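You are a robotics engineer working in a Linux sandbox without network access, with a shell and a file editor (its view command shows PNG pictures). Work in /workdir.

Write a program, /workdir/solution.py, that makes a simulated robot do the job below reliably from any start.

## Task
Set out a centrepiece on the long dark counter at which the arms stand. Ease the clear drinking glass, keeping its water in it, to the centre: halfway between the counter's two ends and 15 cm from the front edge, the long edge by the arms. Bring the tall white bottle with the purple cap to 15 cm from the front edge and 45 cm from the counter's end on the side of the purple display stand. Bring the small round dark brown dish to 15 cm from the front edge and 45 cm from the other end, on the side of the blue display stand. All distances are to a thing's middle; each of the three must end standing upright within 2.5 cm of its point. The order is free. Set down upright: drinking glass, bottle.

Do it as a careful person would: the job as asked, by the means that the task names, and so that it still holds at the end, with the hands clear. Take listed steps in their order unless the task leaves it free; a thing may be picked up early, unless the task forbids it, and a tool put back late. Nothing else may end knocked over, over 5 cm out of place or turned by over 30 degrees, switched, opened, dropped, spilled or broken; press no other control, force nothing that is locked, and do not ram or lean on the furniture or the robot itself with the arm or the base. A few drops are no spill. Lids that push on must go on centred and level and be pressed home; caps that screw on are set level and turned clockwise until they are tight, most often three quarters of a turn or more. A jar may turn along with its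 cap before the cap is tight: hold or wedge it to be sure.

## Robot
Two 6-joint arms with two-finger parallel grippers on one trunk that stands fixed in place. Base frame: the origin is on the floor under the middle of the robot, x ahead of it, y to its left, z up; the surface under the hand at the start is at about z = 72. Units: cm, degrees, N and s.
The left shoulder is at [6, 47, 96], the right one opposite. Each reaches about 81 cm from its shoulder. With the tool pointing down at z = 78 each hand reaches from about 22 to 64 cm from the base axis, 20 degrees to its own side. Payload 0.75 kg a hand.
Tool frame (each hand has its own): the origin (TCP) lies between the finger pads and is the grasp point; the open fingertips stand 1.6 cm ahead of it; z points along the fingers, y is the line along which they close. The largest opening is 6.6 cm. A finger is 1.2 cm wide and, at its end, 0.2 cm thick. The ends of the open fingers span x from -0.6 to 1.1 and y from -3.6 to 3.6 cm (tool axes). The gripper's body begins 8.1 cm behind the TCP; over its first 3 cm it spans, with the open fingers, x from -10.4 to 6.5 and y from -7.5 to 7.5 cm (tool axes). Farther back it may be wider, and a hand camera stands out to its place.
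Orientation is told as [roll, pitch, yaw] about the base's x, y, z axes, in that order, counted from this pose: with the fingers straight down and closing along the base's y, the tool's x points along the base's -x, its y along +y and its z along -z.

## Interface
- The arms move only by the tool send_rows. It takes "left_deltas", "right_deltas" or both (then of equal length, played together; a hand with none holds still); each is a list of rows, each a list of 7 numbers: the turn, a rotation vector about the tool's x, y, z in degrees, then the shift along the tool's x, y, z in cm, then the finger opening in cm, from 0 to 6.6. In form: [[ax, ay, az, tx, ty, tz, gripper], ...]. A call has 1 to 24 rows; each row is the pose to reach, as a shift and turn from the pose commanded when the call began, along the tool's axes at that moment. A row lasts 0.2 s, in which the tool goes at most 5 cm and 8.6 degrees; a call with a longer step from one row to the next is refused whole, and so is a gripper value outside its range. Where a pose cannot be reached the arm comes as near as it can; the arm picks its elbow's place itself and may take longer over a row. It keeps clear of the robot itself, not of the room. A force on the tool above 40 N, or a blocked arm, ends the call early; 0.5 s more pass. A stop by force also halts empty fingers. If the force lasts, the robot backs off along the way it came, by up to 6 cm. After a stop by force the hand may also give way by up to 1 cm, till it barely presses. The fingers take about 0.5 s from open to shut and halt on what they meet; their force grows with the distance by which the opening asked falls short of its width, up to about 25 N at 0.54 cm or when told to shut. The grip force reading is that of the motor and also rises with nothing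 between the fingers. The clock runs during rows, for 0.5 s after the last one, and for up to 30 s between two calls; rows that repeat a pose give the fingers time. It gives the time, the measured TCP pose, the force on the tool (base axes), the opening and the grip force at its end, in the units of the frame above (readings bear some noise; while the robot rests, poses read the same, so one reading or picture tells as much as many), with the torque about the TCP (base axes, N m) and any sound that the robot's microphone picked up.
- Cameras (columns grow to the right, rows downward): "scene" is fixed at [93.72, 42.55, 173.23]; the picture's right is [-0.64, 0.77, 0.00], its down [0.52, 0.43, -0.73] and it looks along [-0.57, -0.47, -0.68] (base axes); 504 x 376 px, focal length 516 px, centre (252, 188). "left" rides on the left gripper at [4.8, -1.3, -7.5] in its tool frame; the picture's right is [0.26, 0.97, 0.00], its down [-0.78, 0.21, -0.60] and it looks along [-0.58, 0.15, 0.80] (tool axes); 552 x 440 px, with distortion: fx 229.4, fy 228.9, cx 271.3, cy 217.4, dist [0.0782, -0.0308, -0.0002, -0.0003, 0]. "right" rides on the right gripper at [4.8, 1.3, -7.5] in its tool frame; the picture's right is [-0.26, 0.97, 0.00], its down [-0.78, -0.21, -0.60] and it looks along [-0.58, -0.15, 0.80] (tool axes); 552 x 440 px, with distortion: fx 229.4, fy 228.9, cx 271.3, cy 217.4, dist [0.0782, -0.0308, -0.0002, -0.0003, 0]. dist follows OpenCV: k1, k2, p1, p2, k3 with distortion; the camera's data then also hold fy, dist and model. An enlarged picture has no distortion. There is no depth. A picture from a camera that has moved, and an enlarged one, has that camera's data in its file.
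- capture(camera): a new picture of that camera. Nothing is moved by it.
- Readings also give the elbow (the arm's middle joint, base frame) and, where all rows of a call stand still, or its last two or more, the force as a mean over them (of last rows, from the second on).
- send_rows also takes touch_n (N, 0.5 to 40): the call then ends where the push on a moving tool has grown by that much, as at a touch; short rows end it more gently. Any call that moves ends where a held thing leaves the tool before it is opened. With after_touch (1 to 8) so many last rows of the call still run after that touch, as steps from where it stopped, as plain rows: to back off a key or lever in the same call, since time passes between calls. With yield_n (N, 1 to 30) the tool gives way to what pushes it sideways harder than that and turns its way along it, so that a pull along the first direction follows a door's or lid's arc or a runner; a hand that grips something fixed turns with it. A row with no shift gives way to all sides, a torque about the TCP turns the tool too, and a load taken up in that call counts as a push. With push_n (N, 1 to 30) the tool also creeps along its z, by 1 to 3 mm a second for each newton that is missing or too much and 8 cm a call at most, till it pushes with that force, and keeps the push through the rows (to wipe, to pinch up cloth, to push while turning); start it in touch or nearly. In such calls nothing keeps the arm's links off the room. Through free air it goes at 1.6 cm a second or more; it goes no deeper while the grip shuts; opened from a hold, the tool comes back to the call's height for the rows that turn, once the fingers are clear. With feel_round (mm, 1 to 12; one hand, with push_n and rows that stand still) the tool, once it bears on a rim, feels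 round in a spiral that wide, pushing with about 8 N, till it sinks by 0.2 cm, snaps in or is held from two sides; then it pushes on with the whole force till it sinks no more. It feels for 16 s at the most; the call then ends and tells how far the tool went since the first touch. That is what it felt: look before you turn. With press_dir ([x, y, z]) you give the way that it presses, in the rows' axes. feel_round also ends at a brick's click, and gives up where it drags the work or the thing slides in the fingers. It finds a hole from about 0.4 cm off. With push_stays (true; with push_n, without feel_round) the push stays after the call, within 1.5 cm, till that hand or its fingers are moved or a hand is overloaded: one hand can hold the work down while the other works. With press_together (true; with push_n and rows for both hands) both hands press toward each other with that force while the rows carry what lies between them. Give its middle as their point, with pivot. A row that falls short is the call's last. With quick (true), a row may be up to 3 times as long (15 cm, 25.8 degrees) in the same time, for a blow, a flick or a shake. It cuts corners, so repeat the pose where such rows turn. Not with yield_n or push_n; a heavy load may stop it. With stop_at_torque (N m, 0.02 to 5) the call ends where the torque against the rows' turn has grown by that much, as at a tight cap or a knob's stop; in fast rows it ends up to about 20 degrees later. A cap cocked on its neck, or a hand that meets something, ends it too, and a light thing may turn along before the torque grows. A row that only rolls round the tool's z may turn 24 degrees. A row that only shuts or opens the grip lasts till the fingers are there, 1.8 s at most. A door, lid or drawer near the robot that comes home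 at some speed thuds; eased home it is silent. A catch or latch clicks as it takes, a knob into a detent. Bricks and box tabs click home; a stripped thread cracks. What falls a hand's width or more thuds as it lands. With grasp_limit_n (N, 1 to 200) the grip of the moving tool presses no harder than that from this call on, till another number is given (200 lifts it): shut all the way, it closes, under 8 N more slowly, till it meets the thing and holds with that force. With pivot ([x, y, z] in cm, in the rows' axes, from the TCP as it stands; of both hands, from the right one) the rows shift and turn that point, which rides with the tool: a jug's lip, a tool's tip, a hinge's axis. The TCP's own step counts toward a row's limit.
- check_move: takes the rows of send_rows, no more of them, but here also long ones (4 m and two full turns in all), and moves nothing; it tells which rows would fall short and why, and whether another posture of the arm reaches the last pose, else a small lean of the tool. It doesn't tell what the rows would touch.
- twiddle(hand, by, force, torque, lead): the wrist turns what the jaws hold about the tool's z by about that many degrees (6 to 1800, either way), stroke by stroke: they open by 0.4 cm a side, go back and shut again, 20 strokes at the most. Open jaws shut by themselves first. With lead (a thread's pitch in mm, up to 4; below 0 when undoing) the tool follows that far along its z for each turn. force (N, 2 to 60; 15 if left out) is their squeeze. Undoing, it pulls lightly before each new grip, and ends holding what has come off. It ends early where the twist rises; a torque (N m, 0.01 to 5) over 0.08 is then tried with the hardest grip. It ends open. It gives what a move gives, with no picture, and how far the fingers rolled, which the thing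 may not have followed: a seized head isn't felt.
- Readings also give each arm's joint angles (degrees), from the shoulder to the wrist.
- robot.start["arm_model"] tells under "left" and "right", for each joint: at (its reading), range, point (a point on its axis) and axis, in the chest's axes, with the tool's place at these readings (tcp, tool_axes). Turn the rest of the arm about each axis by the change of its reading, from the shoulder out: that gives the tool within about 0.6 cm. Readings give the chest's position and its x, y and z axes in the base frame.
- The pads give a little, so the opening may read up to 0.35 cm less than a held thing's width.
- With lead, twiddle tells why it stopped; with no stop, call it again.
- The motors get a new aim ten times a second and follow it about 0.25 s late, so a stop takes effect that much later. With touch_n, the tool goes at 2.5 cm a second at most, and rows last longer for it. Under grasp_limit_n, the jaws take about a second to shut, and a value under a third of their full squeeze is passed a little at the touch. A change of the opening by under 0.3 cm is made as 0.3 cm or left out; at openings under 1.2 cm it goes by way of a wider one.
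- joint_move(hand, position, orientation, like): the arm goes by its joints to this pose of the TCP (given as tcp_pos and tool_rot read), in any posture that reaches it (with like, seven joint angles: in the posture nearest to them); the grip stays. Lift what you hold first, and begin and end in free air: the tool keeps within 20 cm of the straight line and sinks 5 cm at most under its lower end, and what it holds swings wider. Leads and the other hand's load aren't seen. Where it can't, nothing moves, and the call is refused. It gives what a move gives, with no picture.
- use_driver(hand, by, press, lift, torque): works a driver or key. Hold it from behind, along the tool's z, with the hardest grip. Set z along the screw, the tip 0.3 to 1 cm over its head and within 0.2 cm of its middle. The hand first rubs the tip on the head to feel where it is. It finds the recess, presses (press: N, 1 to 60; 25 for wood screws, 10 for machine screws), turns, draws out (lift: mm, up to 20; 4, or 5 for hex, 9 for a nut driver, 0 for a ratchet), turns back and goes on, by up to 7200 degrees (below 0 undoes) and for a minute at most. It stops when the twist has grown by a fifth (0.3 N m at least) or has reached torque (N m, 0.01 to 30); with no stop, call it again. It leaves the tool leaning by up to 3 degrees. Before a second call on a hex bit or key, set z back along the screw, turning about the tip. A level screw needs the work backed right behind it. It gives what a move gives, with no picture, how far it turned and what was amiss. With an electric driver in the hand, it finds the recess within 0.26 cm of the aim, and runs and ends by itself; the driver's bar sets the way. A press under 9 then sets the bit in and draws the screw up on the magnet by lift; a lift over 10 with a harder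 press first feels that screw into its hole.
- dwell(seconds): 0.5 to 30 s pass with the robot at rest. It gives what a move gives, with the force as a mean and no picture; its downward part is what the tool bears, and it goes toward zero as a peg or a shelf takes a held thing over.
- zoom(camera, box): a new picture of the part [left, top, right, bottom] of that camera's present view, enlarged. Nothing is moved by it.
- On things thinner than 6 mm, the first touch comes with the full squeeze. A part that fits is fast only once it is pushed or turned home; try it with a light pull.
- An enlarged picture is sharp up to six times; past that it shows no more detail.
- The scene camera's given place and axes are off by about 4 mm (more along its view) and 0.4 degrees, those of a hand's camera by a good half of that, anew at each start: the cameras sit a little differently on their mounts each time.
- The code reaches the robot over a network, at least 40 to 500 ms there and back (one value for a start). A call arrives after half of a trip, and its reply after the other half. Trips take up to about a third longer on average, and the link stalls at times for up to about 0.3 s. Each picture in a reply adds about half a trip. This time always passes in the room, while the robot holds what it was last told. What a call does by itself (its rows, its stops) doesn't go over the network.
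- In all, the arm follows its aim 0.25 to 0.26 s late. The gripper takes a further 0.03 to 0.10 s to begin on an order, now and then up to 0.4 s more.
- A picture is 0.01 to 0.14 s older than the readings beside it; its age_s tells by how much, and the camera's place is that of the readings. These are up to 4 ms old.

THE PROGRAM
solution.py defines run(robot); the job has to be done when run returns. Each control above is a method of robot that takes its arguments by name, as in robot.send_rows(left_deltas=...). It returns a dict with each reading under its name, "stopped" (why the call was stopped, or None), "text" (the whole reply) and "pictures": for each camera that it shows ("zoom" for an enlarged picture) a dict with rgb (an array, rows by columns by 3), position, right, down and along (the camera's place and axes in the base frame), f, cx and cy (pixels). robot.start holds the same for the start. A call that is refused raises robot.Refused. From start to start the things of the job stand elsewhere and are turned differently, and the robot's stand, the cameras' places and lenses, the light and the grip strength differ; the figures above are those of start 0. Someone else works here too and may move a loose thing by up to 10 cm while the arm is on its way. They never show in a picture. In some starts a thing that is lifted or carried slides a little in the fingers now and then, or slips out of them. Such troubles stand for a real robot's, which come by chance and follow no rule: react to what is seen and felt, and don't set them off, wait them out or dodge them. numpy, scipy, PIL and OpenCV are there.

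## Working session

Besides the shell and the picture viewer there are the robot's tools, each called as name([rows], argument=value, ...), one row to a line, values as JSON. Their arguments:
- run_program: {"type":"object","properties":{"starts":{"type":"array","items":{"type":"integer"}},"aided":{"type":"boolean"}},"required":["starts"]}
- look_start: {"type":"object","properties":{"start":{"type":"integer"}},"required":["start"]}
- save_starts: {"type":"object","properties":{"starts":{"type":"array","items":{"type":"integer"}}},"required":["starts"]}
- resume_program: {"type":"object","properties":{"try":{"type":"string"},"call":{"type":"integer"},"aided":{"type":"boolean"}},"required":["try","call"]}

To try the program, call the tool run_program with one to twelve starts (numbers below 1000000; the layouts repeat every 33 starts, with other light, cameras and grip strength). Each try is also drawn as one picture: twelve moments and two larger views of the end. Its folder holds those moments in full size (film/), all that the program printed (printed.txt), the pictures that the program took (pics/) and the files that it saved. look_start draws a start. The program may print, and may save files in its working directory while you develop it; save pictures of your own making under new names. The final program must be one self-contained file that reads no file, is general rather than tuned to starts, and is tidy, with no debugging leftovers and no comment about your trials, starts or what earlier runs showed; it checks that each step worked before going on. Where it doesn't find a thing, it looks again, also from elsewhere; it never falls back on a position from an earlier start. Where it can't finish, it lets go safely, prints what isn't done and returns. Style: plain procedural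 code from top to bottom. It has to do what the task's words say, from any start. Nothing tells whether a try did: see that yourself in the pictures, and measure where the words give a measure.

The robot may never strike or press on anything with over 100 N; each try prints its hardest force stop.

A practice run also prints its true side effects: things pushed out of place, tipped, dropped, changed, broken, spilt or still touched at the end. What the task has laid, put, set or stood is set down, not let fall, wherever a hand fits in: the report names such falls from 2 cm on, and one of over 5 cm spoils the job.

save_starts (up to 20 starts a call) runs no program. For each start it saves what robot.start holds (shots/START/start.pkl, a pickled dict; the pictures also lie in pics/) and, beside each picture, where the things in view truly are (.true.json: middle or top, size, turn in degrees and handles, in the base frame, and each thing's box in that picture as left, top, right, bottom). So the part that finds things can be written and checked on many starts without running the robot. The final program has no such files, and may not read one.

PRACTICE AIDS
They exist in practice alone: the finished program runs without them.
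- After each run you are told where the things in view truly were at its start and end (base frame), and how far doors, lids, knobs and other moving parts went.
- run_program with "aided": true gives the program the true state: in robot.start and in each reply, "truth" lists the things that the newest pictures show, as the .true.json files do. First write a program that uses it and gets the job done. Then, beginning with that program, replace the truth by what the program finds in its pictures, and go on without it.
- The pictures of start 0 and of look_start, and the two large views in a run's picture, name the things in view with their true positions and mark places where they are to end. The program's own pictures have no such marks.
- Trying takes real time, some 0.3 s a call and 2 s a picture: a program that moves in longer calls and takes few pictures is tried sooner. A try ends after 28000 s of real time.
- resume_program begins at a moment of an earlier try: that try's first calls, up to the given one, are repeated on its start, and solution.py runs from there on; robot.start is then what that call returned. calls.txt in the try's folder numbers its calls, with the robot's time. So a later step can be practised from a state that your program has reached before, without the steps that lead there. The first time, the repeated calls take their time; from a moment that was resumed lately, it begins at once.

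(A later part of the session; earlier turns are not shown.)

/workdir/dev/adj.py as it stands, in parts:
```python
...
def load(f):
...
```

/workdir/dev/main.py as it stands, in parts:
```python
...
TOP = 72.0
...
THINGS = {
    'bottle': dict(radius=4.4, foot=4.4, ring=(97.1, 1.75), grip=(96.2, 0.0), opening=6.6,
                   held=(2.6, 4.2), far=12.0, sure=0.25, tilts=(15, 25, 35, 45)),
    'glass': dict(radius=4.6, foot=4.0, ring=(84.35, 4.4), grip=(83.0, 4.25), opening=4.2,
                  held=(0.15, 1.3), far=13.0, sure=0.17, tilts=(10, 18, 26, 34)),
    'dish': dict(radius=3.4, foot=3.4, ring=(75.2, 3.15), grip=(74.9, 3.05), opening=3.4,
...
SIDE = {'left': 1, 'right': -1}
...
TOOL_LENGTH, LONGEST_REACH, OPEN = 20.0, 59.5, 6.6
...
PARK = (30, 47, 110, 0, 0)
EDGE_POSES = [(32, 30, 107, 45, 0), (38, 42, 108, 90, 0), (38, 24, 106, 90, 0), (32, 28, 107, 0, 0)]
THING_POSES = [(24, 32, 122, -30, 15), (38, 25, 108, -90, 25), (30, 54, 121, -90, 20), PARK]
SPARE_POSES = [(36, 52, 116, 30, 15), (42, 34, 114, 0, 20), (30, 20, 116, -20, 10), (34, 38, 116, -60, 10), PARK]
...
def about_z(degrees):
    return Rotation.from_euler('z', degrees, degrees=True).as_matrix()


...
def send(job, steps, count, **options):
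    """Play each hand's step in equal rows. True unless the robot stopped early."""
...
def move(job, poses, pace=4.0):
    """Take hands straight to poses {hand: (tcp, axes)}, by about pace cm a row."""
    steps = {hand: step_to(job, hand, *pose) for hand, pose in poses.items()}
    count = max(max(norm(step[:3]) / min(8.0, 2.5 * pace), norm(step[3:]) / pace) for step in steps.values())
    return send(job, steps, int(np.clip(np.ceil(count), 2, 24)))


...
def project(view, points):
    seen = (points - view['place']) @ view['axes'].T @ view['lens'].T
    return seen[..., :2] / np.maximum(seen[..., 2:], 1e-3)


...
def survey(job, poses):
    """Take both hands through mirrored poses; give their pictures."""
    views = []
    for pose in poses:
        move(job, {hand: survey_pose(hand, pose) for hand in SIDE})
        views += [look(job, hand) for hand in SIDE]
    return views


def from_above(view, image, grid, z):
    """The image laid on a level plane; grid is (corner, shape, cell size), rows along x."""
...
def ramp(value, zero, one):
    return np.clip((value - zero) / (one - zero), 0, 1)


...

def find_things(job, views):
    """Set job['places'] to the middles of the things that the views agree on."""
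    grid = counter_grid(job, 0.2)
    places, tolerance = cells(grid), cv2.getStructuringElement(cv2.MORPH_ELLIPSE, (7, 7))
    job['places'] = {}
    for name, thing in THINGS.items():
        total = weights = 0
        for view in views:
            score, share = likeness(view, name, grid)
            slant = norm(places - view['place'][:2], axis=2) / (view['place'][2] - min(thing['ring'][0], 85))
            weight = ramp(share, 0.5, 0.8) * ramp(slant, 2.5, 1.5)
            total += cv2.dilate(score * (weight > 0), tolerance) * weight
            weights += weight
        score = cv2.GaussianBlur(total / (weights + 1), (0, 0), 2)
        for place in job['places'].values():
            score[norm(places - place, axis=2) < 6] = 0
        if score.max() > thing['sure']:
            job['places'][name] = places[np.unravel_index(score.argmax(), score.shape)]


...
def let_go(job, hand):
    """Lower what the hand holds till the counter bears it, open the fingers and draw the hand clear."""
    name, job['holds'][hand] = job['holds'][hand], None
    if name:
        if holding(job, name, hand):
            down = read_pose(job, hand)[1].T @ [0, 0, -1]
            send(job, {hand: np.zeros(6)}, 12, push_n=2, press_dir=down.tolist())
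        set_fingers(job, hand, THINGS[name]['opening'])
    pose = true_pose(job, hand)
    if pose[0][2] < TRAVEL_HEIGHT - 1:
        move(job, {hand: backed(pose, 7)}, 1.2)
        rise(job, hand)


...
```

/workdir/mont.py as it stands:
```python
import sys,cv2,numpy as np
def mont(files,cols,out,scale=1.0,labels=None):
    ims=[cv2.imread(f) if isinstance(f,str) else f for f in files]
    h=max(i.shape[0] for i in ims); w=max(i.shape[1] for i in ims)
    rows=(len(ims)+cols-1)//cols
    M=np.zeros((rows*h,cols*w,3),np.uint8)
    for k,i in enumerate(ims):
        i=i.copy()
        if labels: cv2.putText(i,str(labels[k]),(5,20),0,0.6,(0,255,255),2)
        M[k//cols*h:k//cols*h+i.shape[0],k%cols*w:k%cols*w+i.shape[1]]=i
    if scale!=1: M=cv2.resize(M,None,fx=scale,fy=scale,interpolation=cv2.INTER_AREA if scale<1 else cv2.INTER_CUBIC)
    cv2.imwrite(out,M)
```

run_program(starts=[3], aided=true)

```text
start 3: the program ran to its end; ended at 166 s after 201 calls; force stops 0; side effects: none; picture: runs/006_start3/film.png
truly, at the start (base frame, cm): drinking glass middle [33.9, -39.7, 78.2], turned -106.0 degrees; table top top [59.8, 0.0, 72.0], turned -90.0 degrees; lotion bottle middle [32.1, 32.9, 84.4], turned 158.0 degrees; small dish middle [29.6, -18.9, 73.6], turned -134.0 degrees; bottle cap middle [32.1, 32.9, 96.3], turned 158.0 degrees; sponge middle [53.0, -47.0, 73.6]
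truly, at the end (base frame, cm): drinking glass middle [38.9, -0.1, 78.2], turned -78.0 degrees; table top top [59.8, 0.0, 72.0], turned -90.0 degrees; lotion bottle middle [39.1, 16.7, 84.4], turned 133.0 degrees; small dish middle [39.7, -18.4, 73.6], turned -112.0 degrees; bottle cap middle [39.1, 16.7, 96.3], turned 133.0 degrees; barcode scanner trigger middle [54.1, -57.5, 84.5], turned to -0.0 degrees (shut 0.0, open 12.0); barcode scanner middle [57.5, -57.5, 81.6], turned -90.0 degrees; sponge middle [53.0, -47.0, 73.6]; ink pad middle [53.4, 54.0, 72.7], turned -90.0 degrees
truly, parts that move: barcode scanner trigger turns from 0 (shut) to 12 (open) degrees: -0 at the start, -0 to -0 on the way, -0 at the end; ink pad lid turns from 0 (shut) to 178 (open) degrees: 178 at the start, 178 to 178 on the way, 178 at the end; back half of the hundred years paperback turns from 0 (shut) to 178 (open) degrees: -0 at the start, -0 to -0 on the way, -0 at the end; back half of the business basics paperback turns from 0 (shut) to 178 (open) degrees: -0 at the start, -0 to -0 on the way, -0 at the end; front half of the school diaries paperback turns from 0 (shut) to 178 (open) degrees: -0 at the start, -0 to -0 on the way, -0 at the end; back half of the highland journeys paperback turns from 0 (shut) to 178 (open) degrees: -0 at the start, -0 to -0 on the way, -0 at the end
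Done: the bottle is 0.5 cm from its point.
Not done: the glass was not found standing on the counter.
Done: the dish is 0.9 cm from its point.
```

```bash
cd /workdir/dev; cat > show.py <<'E'
import pickle,sys,glob,numpy as np
np.set_printoptions(precision=2,suppress=True,linewidth=220)
N={'glass':'drinking glass','dish':'small dish','bottle':'lotion bottle'}
def th(t): return {} if t is None else {x['name']:x for x in (t['things'] if isinstance(t,dict) else t)}
def show(d,only=None,lo=0,hi=9999):
    L=pickle.load(open(d+'/log.pkl','rb'));name=None;n=0
    for e in L:
        n=e.get('n',n)
        if e['kind']=='fn' and e['fn']=='next_move': name=e['data'][0]
        if not(lo<=n<=hi) or (only and name!=only): continue
        if e['kind']=='fn' and e['fn'] not in('survey','find_path','find_clutter'): print('  #',e['fn'],str(e['data']).replace('array','').replace('np.float64','').replace('\n','')[:230])
        if e['kind']=='call' and e['call']=='send_rows':
            hs=[k[:-7] for k in e['args'] if k.endswith('deltas')]
            if len(hs)>1: continue
            h=hs[0];r=e['reply'];t=th(e.get('truth')).get(N.get(name))
            print(e['n'],r['time_s'],h[0],r[h+'_tcp_pos'],r[h+'_tool_rot'],'F',np.round(r[h+'_force']).astype(int),'gap',r[h+'_finger_gap'],'push' if 'push_n' in e['args'] else '',r['stopped'] or '',(t['centre'],t['tilt'],t['foot_top_z'][0]) if t else '')
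if __name__=='__main__':
    d=sorted(glob.glob('../runs/*'+sys.argv[1]))[-1]
    a=sys.argv[2:]
    if a and a[0].isdigit(): show(d,None,int(a[0]),int(a[1]))
    else: show(d,*a)
E
```

```text
(no output)
```

```bash
cd /workdir/dev; python show.py start3
```

```text
1 1.0 r [37.43, -18.61, 103.86] [-0.8, 0.8, 0.1] F [-7 -7 -7] gap 6.6   
  # measure_counter {'ok': True, 'edges': ([-23.95,  54.12,  62.43,  62.49]), 'counter_axes': ([[ 1.  ,  0.01],       [-0.01,  1.  ]]), 'skew': {'left': ([1.79, 0.5 , 0.33]), 'right': ([2.58, 1.83, 2.51])}}
  # find_things {'bottle': ([31.75, 32.51]), 'glass': ([ 33.75, -39.89]), 'dish': ([ 29.15, -19.09])}
  # find_goals {'bottle': ([39.04, 17.23]), 'glass': ([38.95, -0.23]), 'dish': ([ 38.86, -17.69])}
  # next_move ('glass', ([38.95, -0.23]))
  # choose_hold ('glass', ('right', 1, 18, ([0, 0, 0, 0, 0, 0, 0, 0, 0, 0, 0, 0])))
28 24.6 r [29.01, -36.61, 104.08] [-2.7, -19.3, 12.2] F [9 5 6] gap 6.6   
29 25.8 r [28.98, -36.46, 103.99] [-2.8, -19.7, 12.5] F [7 4 4] gap 4.2   
30 27.0 r [28.9, -36.75, 96.21] [-1.9, -21.2, 12.6] F [-1  2  8] gap 4.2   ([33.9, -39.7, 78.2], 0, 72.0)
  # sight ('right', 'glass', ([ 33.75, -39.89]), ([ 33.88, -39.1 ,   0.  ]))
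33 29.0 r [31.35, -35.55, 87.96] [-2.1, -20.7, 12.4] F [2 1 8] gap 4.2   ([33.9, -39.7, 78.2], 0, 72.0)
  # sight ('right', 'glass', ([ 33.88, -39.1 ]), ([ 33.25, -38.96,   0.  ]))
36 30.5 r [31.56, -35.03, 85.28] [-2.2, -20.5, 12.5] F [3 1 8] gap 4.2   ([33.9, -39.7, 78.2], 0, 72.0)
38 31.9 r [32.05, -34.76, 83.21] [-2.3, -20.3, 12.8] F [-3  1  5] gap 4.2   ([33.9, -39.7, 78.2], 0, 72.0)
  # approach ('glass', (([ 32.19, -34.84,  83.  ]), ([[-0.92, -0.25,  0.3 ],       [-0.24,  0.97,  0.08],       [-0.31,  0.  , -0.95]])))
40 33.1 r [32.08, -34.89, 83.18] [-2.8, -20.1, 13.9] F [-3 -2  3] gap 0.32   ([33.0, -39.5, 78.2], 0, 72.0)
42 34.6 r [31.41, -35.15, 83.96] [-2.3, -18.0, 11.5] F [  0  -1 -17] gap 0.31   ([31.9, -39.6, 78.9], 3, 72.5)
44 35.9 r [32.06, -34.96, 85.14] [-2.1, -20.2, 12.6] F [  0   2 -14] gap 0.31   ([32.8, -39.3, 80.0], 2, 73.6)
46 37.4 r [34.39, -32.23, 86.13] [-2.1, -22.0, 17.5] F [-10  -7  -6] gap 0.31   ([35.7, -36.5, 81.0], 3, 74.5)
48 38.9 r [35.78, -29.04, 85.12] [-2.5, -20.3, 22.6] F [-10  -8  -4] gap 0.31   ([37.3, -33.2, 80.0], 2, 73.6)
50 40.4 r [38.34, -26.29, 85.2] [-2.4, -19.9, 24.4] F [-10 -10  -4] gap 0.31   ([39.9, -30.4, 80.1], 2, 73.6)
52 41.9 r [39.78, -22.8, 85.18] [-2.6, -20.1, 28.2] F [-11 -10  -3] gap 0.31   ([41.6, -26.9, 80.1], 2, 73.6)
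54 43.4 r [41.53, -19.28, 85.09] [-2.4, -20.2, 31.1] F [-12  -9  -3] gap 0.31   ([43.5, -23.2, 80.0], 3, 73.5)
56 44.9 r [41.36, -15.51, 85.17] [-2.7, -19.9, 34.7] F [-12 -12  -4] gap 0.31   ([43.6, -19.3, 80.1], 3, 73.6)
58 46.4 r [41.24, -11.84, 85.11] [-2.4, -19.9, 38.4] F [-11 -14  -4] gap 0.31   ([43.7, -15.5, 80.1], 3, 73.5)
60 47.8 r [39.82, -8.16, 85.13] [-2.5, -20.0, 42.5] F [-11 -15  -3] gap 0.31   ([42.5, -11.7, 80.1], 3, 73.5)
62 49.3 r [37.92, -4.97, 85.14] [-2.9, -20.1, 46.7] F [-11 -16  -4] gap 0.31   ([40.9, -8.3, 80.1], 3, 73.6)
64 50.8 r [35.89, -1.48, 85.09] [-2.7, -19.9, 50.5] F [-10 -18  -3] gap 0.31   ([39.0, -4.7, 80.1], 3, 73.6)
66 52.2 r [35.45, 2.16, 85.27] [-2.4, -19.9, 53.2] F [-11 -19  -5] gap 0.31   ([38.7, -0.9, 80.3], 3, 73.7)
68 53.3 r [35.59, 2.38, 85.2] [-2.5, -20.4, 53.3] F [3 4 0] gap 0.31   ([38.9, -0.6, 80.2], 3, 73.6)
  # carry ('glass', True)
70 56.4 r [35.72, 2.61, 83.38] [-2.5, -21.2, 53.4] F [2 3 5] gap 0.31 push  ([39.1, -0.4, 78.4], 3, 71.9)
72 57.8 r [35.76, 2.6, 83.38] [-2.9, -21.2, 53.6] F [ -5 -12   1] gap 4.22   ([38.9, -0.1, 78.2], 0, 72.0)
74 59.7 r [34.45, 0.75, 88.24] [-3.1, -19.8, 53.5] F [10 17 -3] gap 4.22   ([38.9, -0.1, 78.2], 0, 72.0)
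76 61.4 r [34.23, 0.57, 104.14] [-3.2, -19.3, 53.6] F [-2 -3 -8] gap 4.22   
  # let_go right
  # find_things {'bottle': ([31.75, 33.11]), 'glass': ([38.55, -0.29]), 'dish': ([ 29.35, -19.09])}
  # next_move ('dish', ([ 38.86, -17.69]))
  # choose_hold ('dish', ('right', -1, 10, ([ 10,   0,   0, -10])))
91 76.2 r [30.5, -23.4, 103.68] [-3.6, -10.2, 57.3] F [-7 -9 -5] gap 4.22   
92 77.4 r [30.54, -23.19, 103.65] [-3.6, -10.2, 57.7] F [-7 -8 -6] gap 3.42   
93 78.9 r [30.8, -22.54, 91.69] [-3.3, -12.0, 58.5] F [2 2 6] gap 3.42   ([29.6, -18.9, 73.6], 0, 72.0)
  # sight ('right', 'dish', ([ 29.35, -19.09]), ([ 29.08, -18.89,   0.  ]))
96 81.3 r [31.43, -21.33, 80.15] [-3.0, -11.0, 58.1] F [3 1 6] gap 3.42   ([29.6, -18.9, 73.6], 0, 72.0)
  # sight ('right', 'dish', ([ 29.08, -18.89]), ([ 29.02, -18.79,   0.  ]))
99 82.9 r [31.15, -21.07, 77.05] [-2.9, -10.3, 58.1] F [-4 -5  7] gap 3.42   ([29.6, -18.9, 73.6], 0, 72.0)
101 84.2 r [31.59, -20.22, 75.14] [-3.0, -10.9, 58.0] F [-6 -9  7] gap 3.42   ([29.6, -18.9, 73.6], 0, 72.0)
  # approach ('dish', (([ 31.66, -20.31,  74.9 ]), ([[-0.49, -0.87,  0.09],       [-0.85,  0.5 ,  0.15],       [-0.17,  0.  , -0.98]])))
103 85.5 r [31.62, -20.1, 75.2] [-2.9, -11.1, 58.3] F [-5 -6  9] gap 0.49   ([29.4, -19.3, 73.7], 1, 72.0)
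105 87.1 r [31.44, -20.27, 76.24] [-2.7, -10.3, 58.1] F [  5   8 -12] gap 0.32   ([29.3, -19.5, 74.3], 10, 72.1)
107 88.2 r [31.71, -20.42, 77.11] [-3.2, -11.0, 58.1] F [ 8  9 -9] gap 0.32   ([29.6, -19.6, 75.1], 11, 72.8)
109 90.2 r [34.78, -21.47, 78.01] [-2.4, -12.7, 44.1] F [-8 -8  1] gap 0.32   ([33.1, -20.2, 76.0], 11, 73.7)
111 91.7 r [37.8, -21.33, 77.33] [-2.9, -12.0, 41.1] F [-10  -8   2] gap 0.32   ([36.2, -20.0, 75.2], 11, 72.9)
113 93.3 r [40.55, -20.31, 77.25] [-2.3, -12.0, 29.6] F [-11  -8   3] gap 0.32   ([39.3, -18.6, 75.2], 11, 72.9)
115 94.4 r [40.59, -20.3, 77.2] [-2.3, -11.9, 29.5] F [-7 -6  5] gap 0.32   ([39.3, -18.6, 75.2], 11, 72.9)
  # carry ('dish', True)
117 97.5 r [40.64, -20.27, 76.05] [-2.4, -12.0, 29.5] F [-5 -4  8] gap 0.32 push  ([39.4, -18.6, 74.0], 11, 71.8)
119 98.8 r [40.75, -20.19, 76.0] [-2.3, -12.4, 29.6] F [-1  0  5] gap 3.42   ([39.7, -18.4, 73.6], 0, 72.0)
121 100.7 r [39.58, -21.1, 81.51] [-2.5, -11.1, 29.4] F [ 9  8 -8] gap 3.42   ([39.7, -18.4, 73.6], 0, 72.0)
123 102.5 r [39.37, -21.14, 103.92] [-2.7, -10.5, 29.5] F [-2  0 -7] gap 3.42   
  # let_go right
  # find_things {'bottle': ([31.75, 33.11]), 'glass': ([38.75, -0.29]), 'dish': ([ 39.35, -18.69])}
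  # next_move ('bottle', ([39.04, 17.23]))
  # choose_hold ('bottle', ('left', 1, 25, ([20, 20, 20, 10, 10, 10])))
138 115.8 l [26.9, 33.95, 106.95] [-1.2, -23.6, -7.4] F [ 8 -7  8] gap 6.6   
139 116.8 l [26.85, 33.8, 106.92] [-1.1, -23.8, -7.8] F [ 8 -5  7] gap 6.6   
140 117.8 l [26.61, 33.84, 107.29] [-1.4, -24.5, -7.9] F [ 6 -4  1] gap 6.6   
  # sight ('left', 'bottle', ([31.75, 33.11]), ([31.75, 32.8 , -0.2 ]))
142 119.5 l [29.61, 32.98, 101.87] [-2.5, -25.4, -7.5] F [-1 -2  7] gap 6.6   ([32.1, 32.9, 84.4], 0, 72.0)
  # sight ('left', 'bottle', ([31.75, 32.8 ]), ([32.14, 32.84, -0.4 ]))
145 121.4 l [31.3, 32.87, 97.88] [-2.7, -24.7, -8.0] F [ 0 -2  8] gap 6.6   ([32.1, 32.9, 84.4], 0, 72.0)
147 122.7 l [32.21, 32.92, 96.16] [-1.8, -24.5, -8.0] F [ 0 -2  8] gap 6.6   ([32.1, 32.9, 84.4], 0, 72.0)
  # approach ('bottle', (([32.14, 32.84, 95.8 ]), ([[-0.9 ,  0.15,  0.42],       [ 0.13,  0.99, -0.06],       [-0.42,  0.  , -0.91]])))
149 124.4 l [32.26, 32.99, 96.08] [-1.7, -24.5, -7.7] F [-2  2  5] gap 3.3   ([32.2, 33.1, 84.4], 0, 72.0)
151 125.9 l [31.88, 33.13, 96.8] [-0.8, -22.7, -8.2] F [  1  -1 -11] gap 3.3   ([31.5, 33.4, 85.2], 2, 72.6)
153 127.2 l [32.09, 32.77, 98.03] [-2.1, -24.4, -8.0] F [  1   0 -11] gap 3.3   ([32.0, 32.8, 86.4], 0, 74.0)
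155 128.7 l [33.55, 30.37, 98.86] [-2.5, -25.6, -10.1] F [-9  8 -5] gap 3.3   ([33.7, 30.2, 87.2], 1, 74.6)
157 130.2 l [35.2, 27.08, 98.08] [-2.1, -24.8, -14.1] F [-10   8  -3] gap 3.3   ([35.2, 27.0, 86.4], 0, 73.9)
159 131.9 l [36.66, 23.59, 98.15] [-1.6, -24.9, -26.8] F [-12   8  -4] gap 3.3   ([36.6, 23.7, 86.4], 0, 74.0)
161 133.3 l [38.61, 20.55, 98.14] [-2.3, -25.4, -28.4] F [-10  10  -6] gap 3.3   ([38.5, 20.5, 86.4], 1, 73.9)
163 134.8 l [39.03, 17.29, 98.12] [-2.0, -25.0, -31.6] F [-12  11  -5] gap 3.3   ([38.9, 17.3, 86.3], 0, 73.9)
165 136.0 l [39.04, 17.22, 98.02] [-2.1, -24.9, -31.7] F [-11  10  -5] gap 3.3   ([38.9, 17.3, 86.2], 0, 73.8)
  # carry ('bottle', True)
167 139.1 l [39.31, 16.89, 96.8] [-2.3, -25.6, -31.8] F [ 2 -1  6] gap 3.3 push  ([39.2, 16.8, 85.0], 1, 72.5)
169 141.2 l [39.21, 16.92, 96.72] [-2.4, -25.1, -31.6] F [-4  2 -3] gap 6.6   ([39.2, 16.8, 84.4], 0, 72.0)
171 143.1 l [36.8, 18.72, 101.29] [-1.5, -23.7, -31.8] F [  1   1 -10] gap 6.6   ([39.1, 16.7, 84.4], 0, 72.0)
173 144.2 l [36.8, 18.72, 104.35] [-1.6, -23.7, -31.7] F [ 0  0 -9] gap 6.6   
  # let_go left
  # find_things {'bottle': ([39.35, 16.51]), 'dish': ([ 39.35, -18.49])}
  # find_things {'bottle': ([39.15, 16.71]), 'dish': ([ 39.35, -18.49])}
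```

View /workdir/runs/006_start3/film.png

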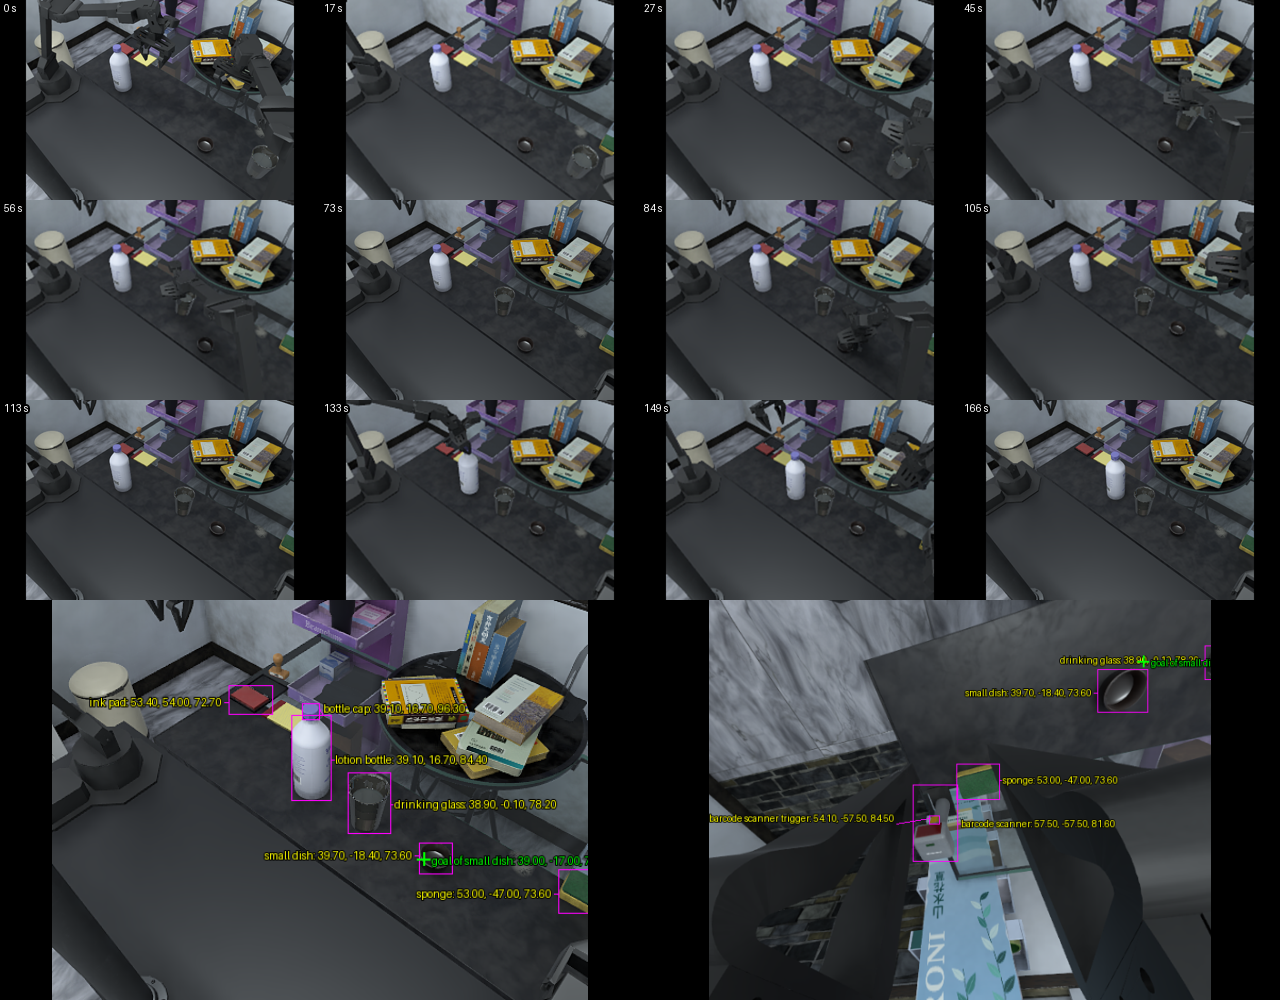

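```bash
cd /workdir; python - <<'E'
from mont import mont
import glob,cv2,numpy as np
f=sorted(glob.glob('runs/006_start3/pics/*.png'))[-19:]
mont([(255*(cv2.imread(x)/255.)**0.75).astype(np.uint8) for x in f],5,'v/z.png',0.6,[x[-13:-4] for x in f])
E
```

```text
(no output)
```

View /workdir/v/z.png

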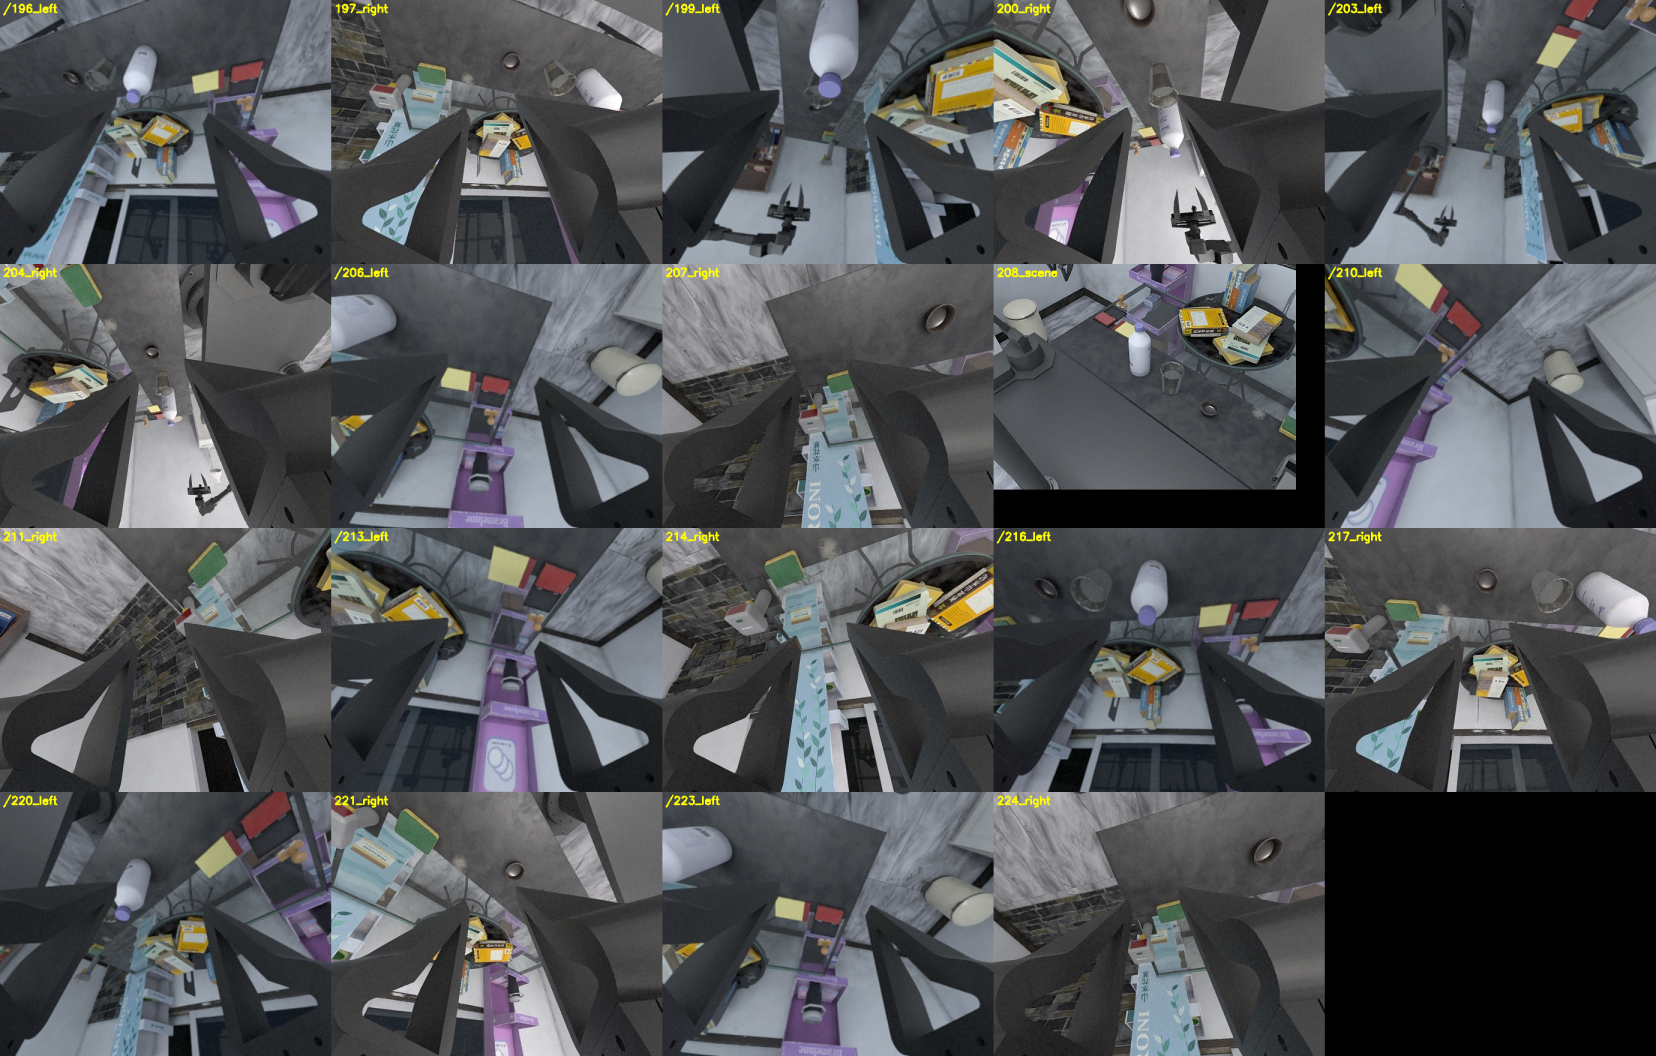

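```bash
cd /workdir/dev; python - <<'E'
s=open('main.py').read()
s=s.replace("THING_POSES = [(24, 32, 122, -30, 15), (38, 25, 108, -90, 25), (30, 54, 121, -90, 20), PARK]",
"THING_POSES = [(40, 30, 114, 0, 5), (30, 20, 116, -20, 10), (24, 32, 122, -30, 15), (38, 25, 108, -90, 25), (30, 54, 121, -90, 20), (34, 38, 116, -60, 10), (34, 45, 116, 0, 5), PARK]")
s=s.replace("""    views = []
    for pose in poses:
        move(""","""    views = []
    job['opening'] = dict.fromkeys(SIDE, OPEN)
    for pose in poses:
        move(""")
s=s.replace("send(job, {hand: np.zeros(6)}, 12, push_n=2,","send(job, {hand: np.zeros(6)}, 20, push_n=4,")
s=s.replace("""            weight = ramp(share, 0.5, 0.8) * ramp(slant, 2.5, 1.5)
""","""            weight = ramp(share, 0.5, 0.8) * ramp(slant, 2.5, 1.5)
            if 'bottle' in job['places']:
                weight *= 1 - from_above(view, outline(view, 'bottle', job['places']['bottle']), grid, thing['ring'][0])
""")
s=s.replace('''def find_things(job, views):''','''def outline(view, name, place):
    """Mask of the pixels that the thing covers."""
    thing = THINGS[name]
    rim = place + thing['radius'] * about_z(np.arange(0, 360, 30))[:, :2, 0]
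    corners = project(view, np.vstack([np.c_[rim, np.full(len(rim), z)] for z in (TOP, thing['ring'][0] - 4)]))
    mask = np.zeros_like(view['gray'])
    return cv2.fillConvexPoly(mask, cv2.convexHull(corners.astype(np.int32)), 1) if np.abs(corners).max() < 5000 else mask


def find_things(job, views):''')
s=s.replace("sure=0.17","sure=0.12")
open('main.py','w').write(s)
E
cat main.py footer.py > ../solution.py
cat > summ.py <<'E'
import pickle,sys,glob,numpy as np
from show import th,N
np.set_printoptions(precision=1,suppress=True,linewidth=220)
for d in sorted(glob.glob('../runs/'+sys.argv[1]+'*')):
    L=pickle.load(open(d+'/log.pkl','rb'));T={};out=[];name=None
    for e in L:
        for t in (e.get('truth'),e.get('reply',{}).get('truth')): T.update(th(t))
        if e['kind']=='fn':
            if e['fn']=='next_move': name=e['data'][0];out.append('|'+name)
            if e['fn']=='choose_hold': out.append('nohold' if e['data'][1] is None else '%s%+d t%d s%d/%d'%(e['data'][1][0][0],*e['data'][1][1:3],*e['data'][1][3][[0,-1]]))
            if e['fn']=='approach' and e['data'][1] is None: out.append('LOST@%d'%e['n'])
            if e['fn']=='carry' and not e['data'][1]: out.append('SLIP@%d'%e['n'])
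            if e['fn']=='find_things':
                if len(e['data'])<3: out.append('MISSING@%d'%e['n'])
                for k,p in e['data'].items():
                    if N[k] in T and np.linalg.norm(p-T[N[k]]['centre'][:2])>1.5: out.append('WRONG %s %.1f@%d'%(k,np.linalg.norm(p-T[N[k]]['centre'][:2]),e['n']))
        if e['kind']=='call' and e['reply'].get('stopped'): out.append('STOP@%d'%e['n'])
    s=''
    if 'table top' in T:
        t=T['table top']['top'];xf=round(t[0]-35.7)
        s=' '.join('%s %s'%(k[0],np.array(T[N[k]]['centre'][:2])-[xf+15,t[1]+o]) for k,o in(('bottle',17),('glass',0),('dish',-17)))
    print(d[8:],s,' '.join(out))
E
```

```text
(no output)
```

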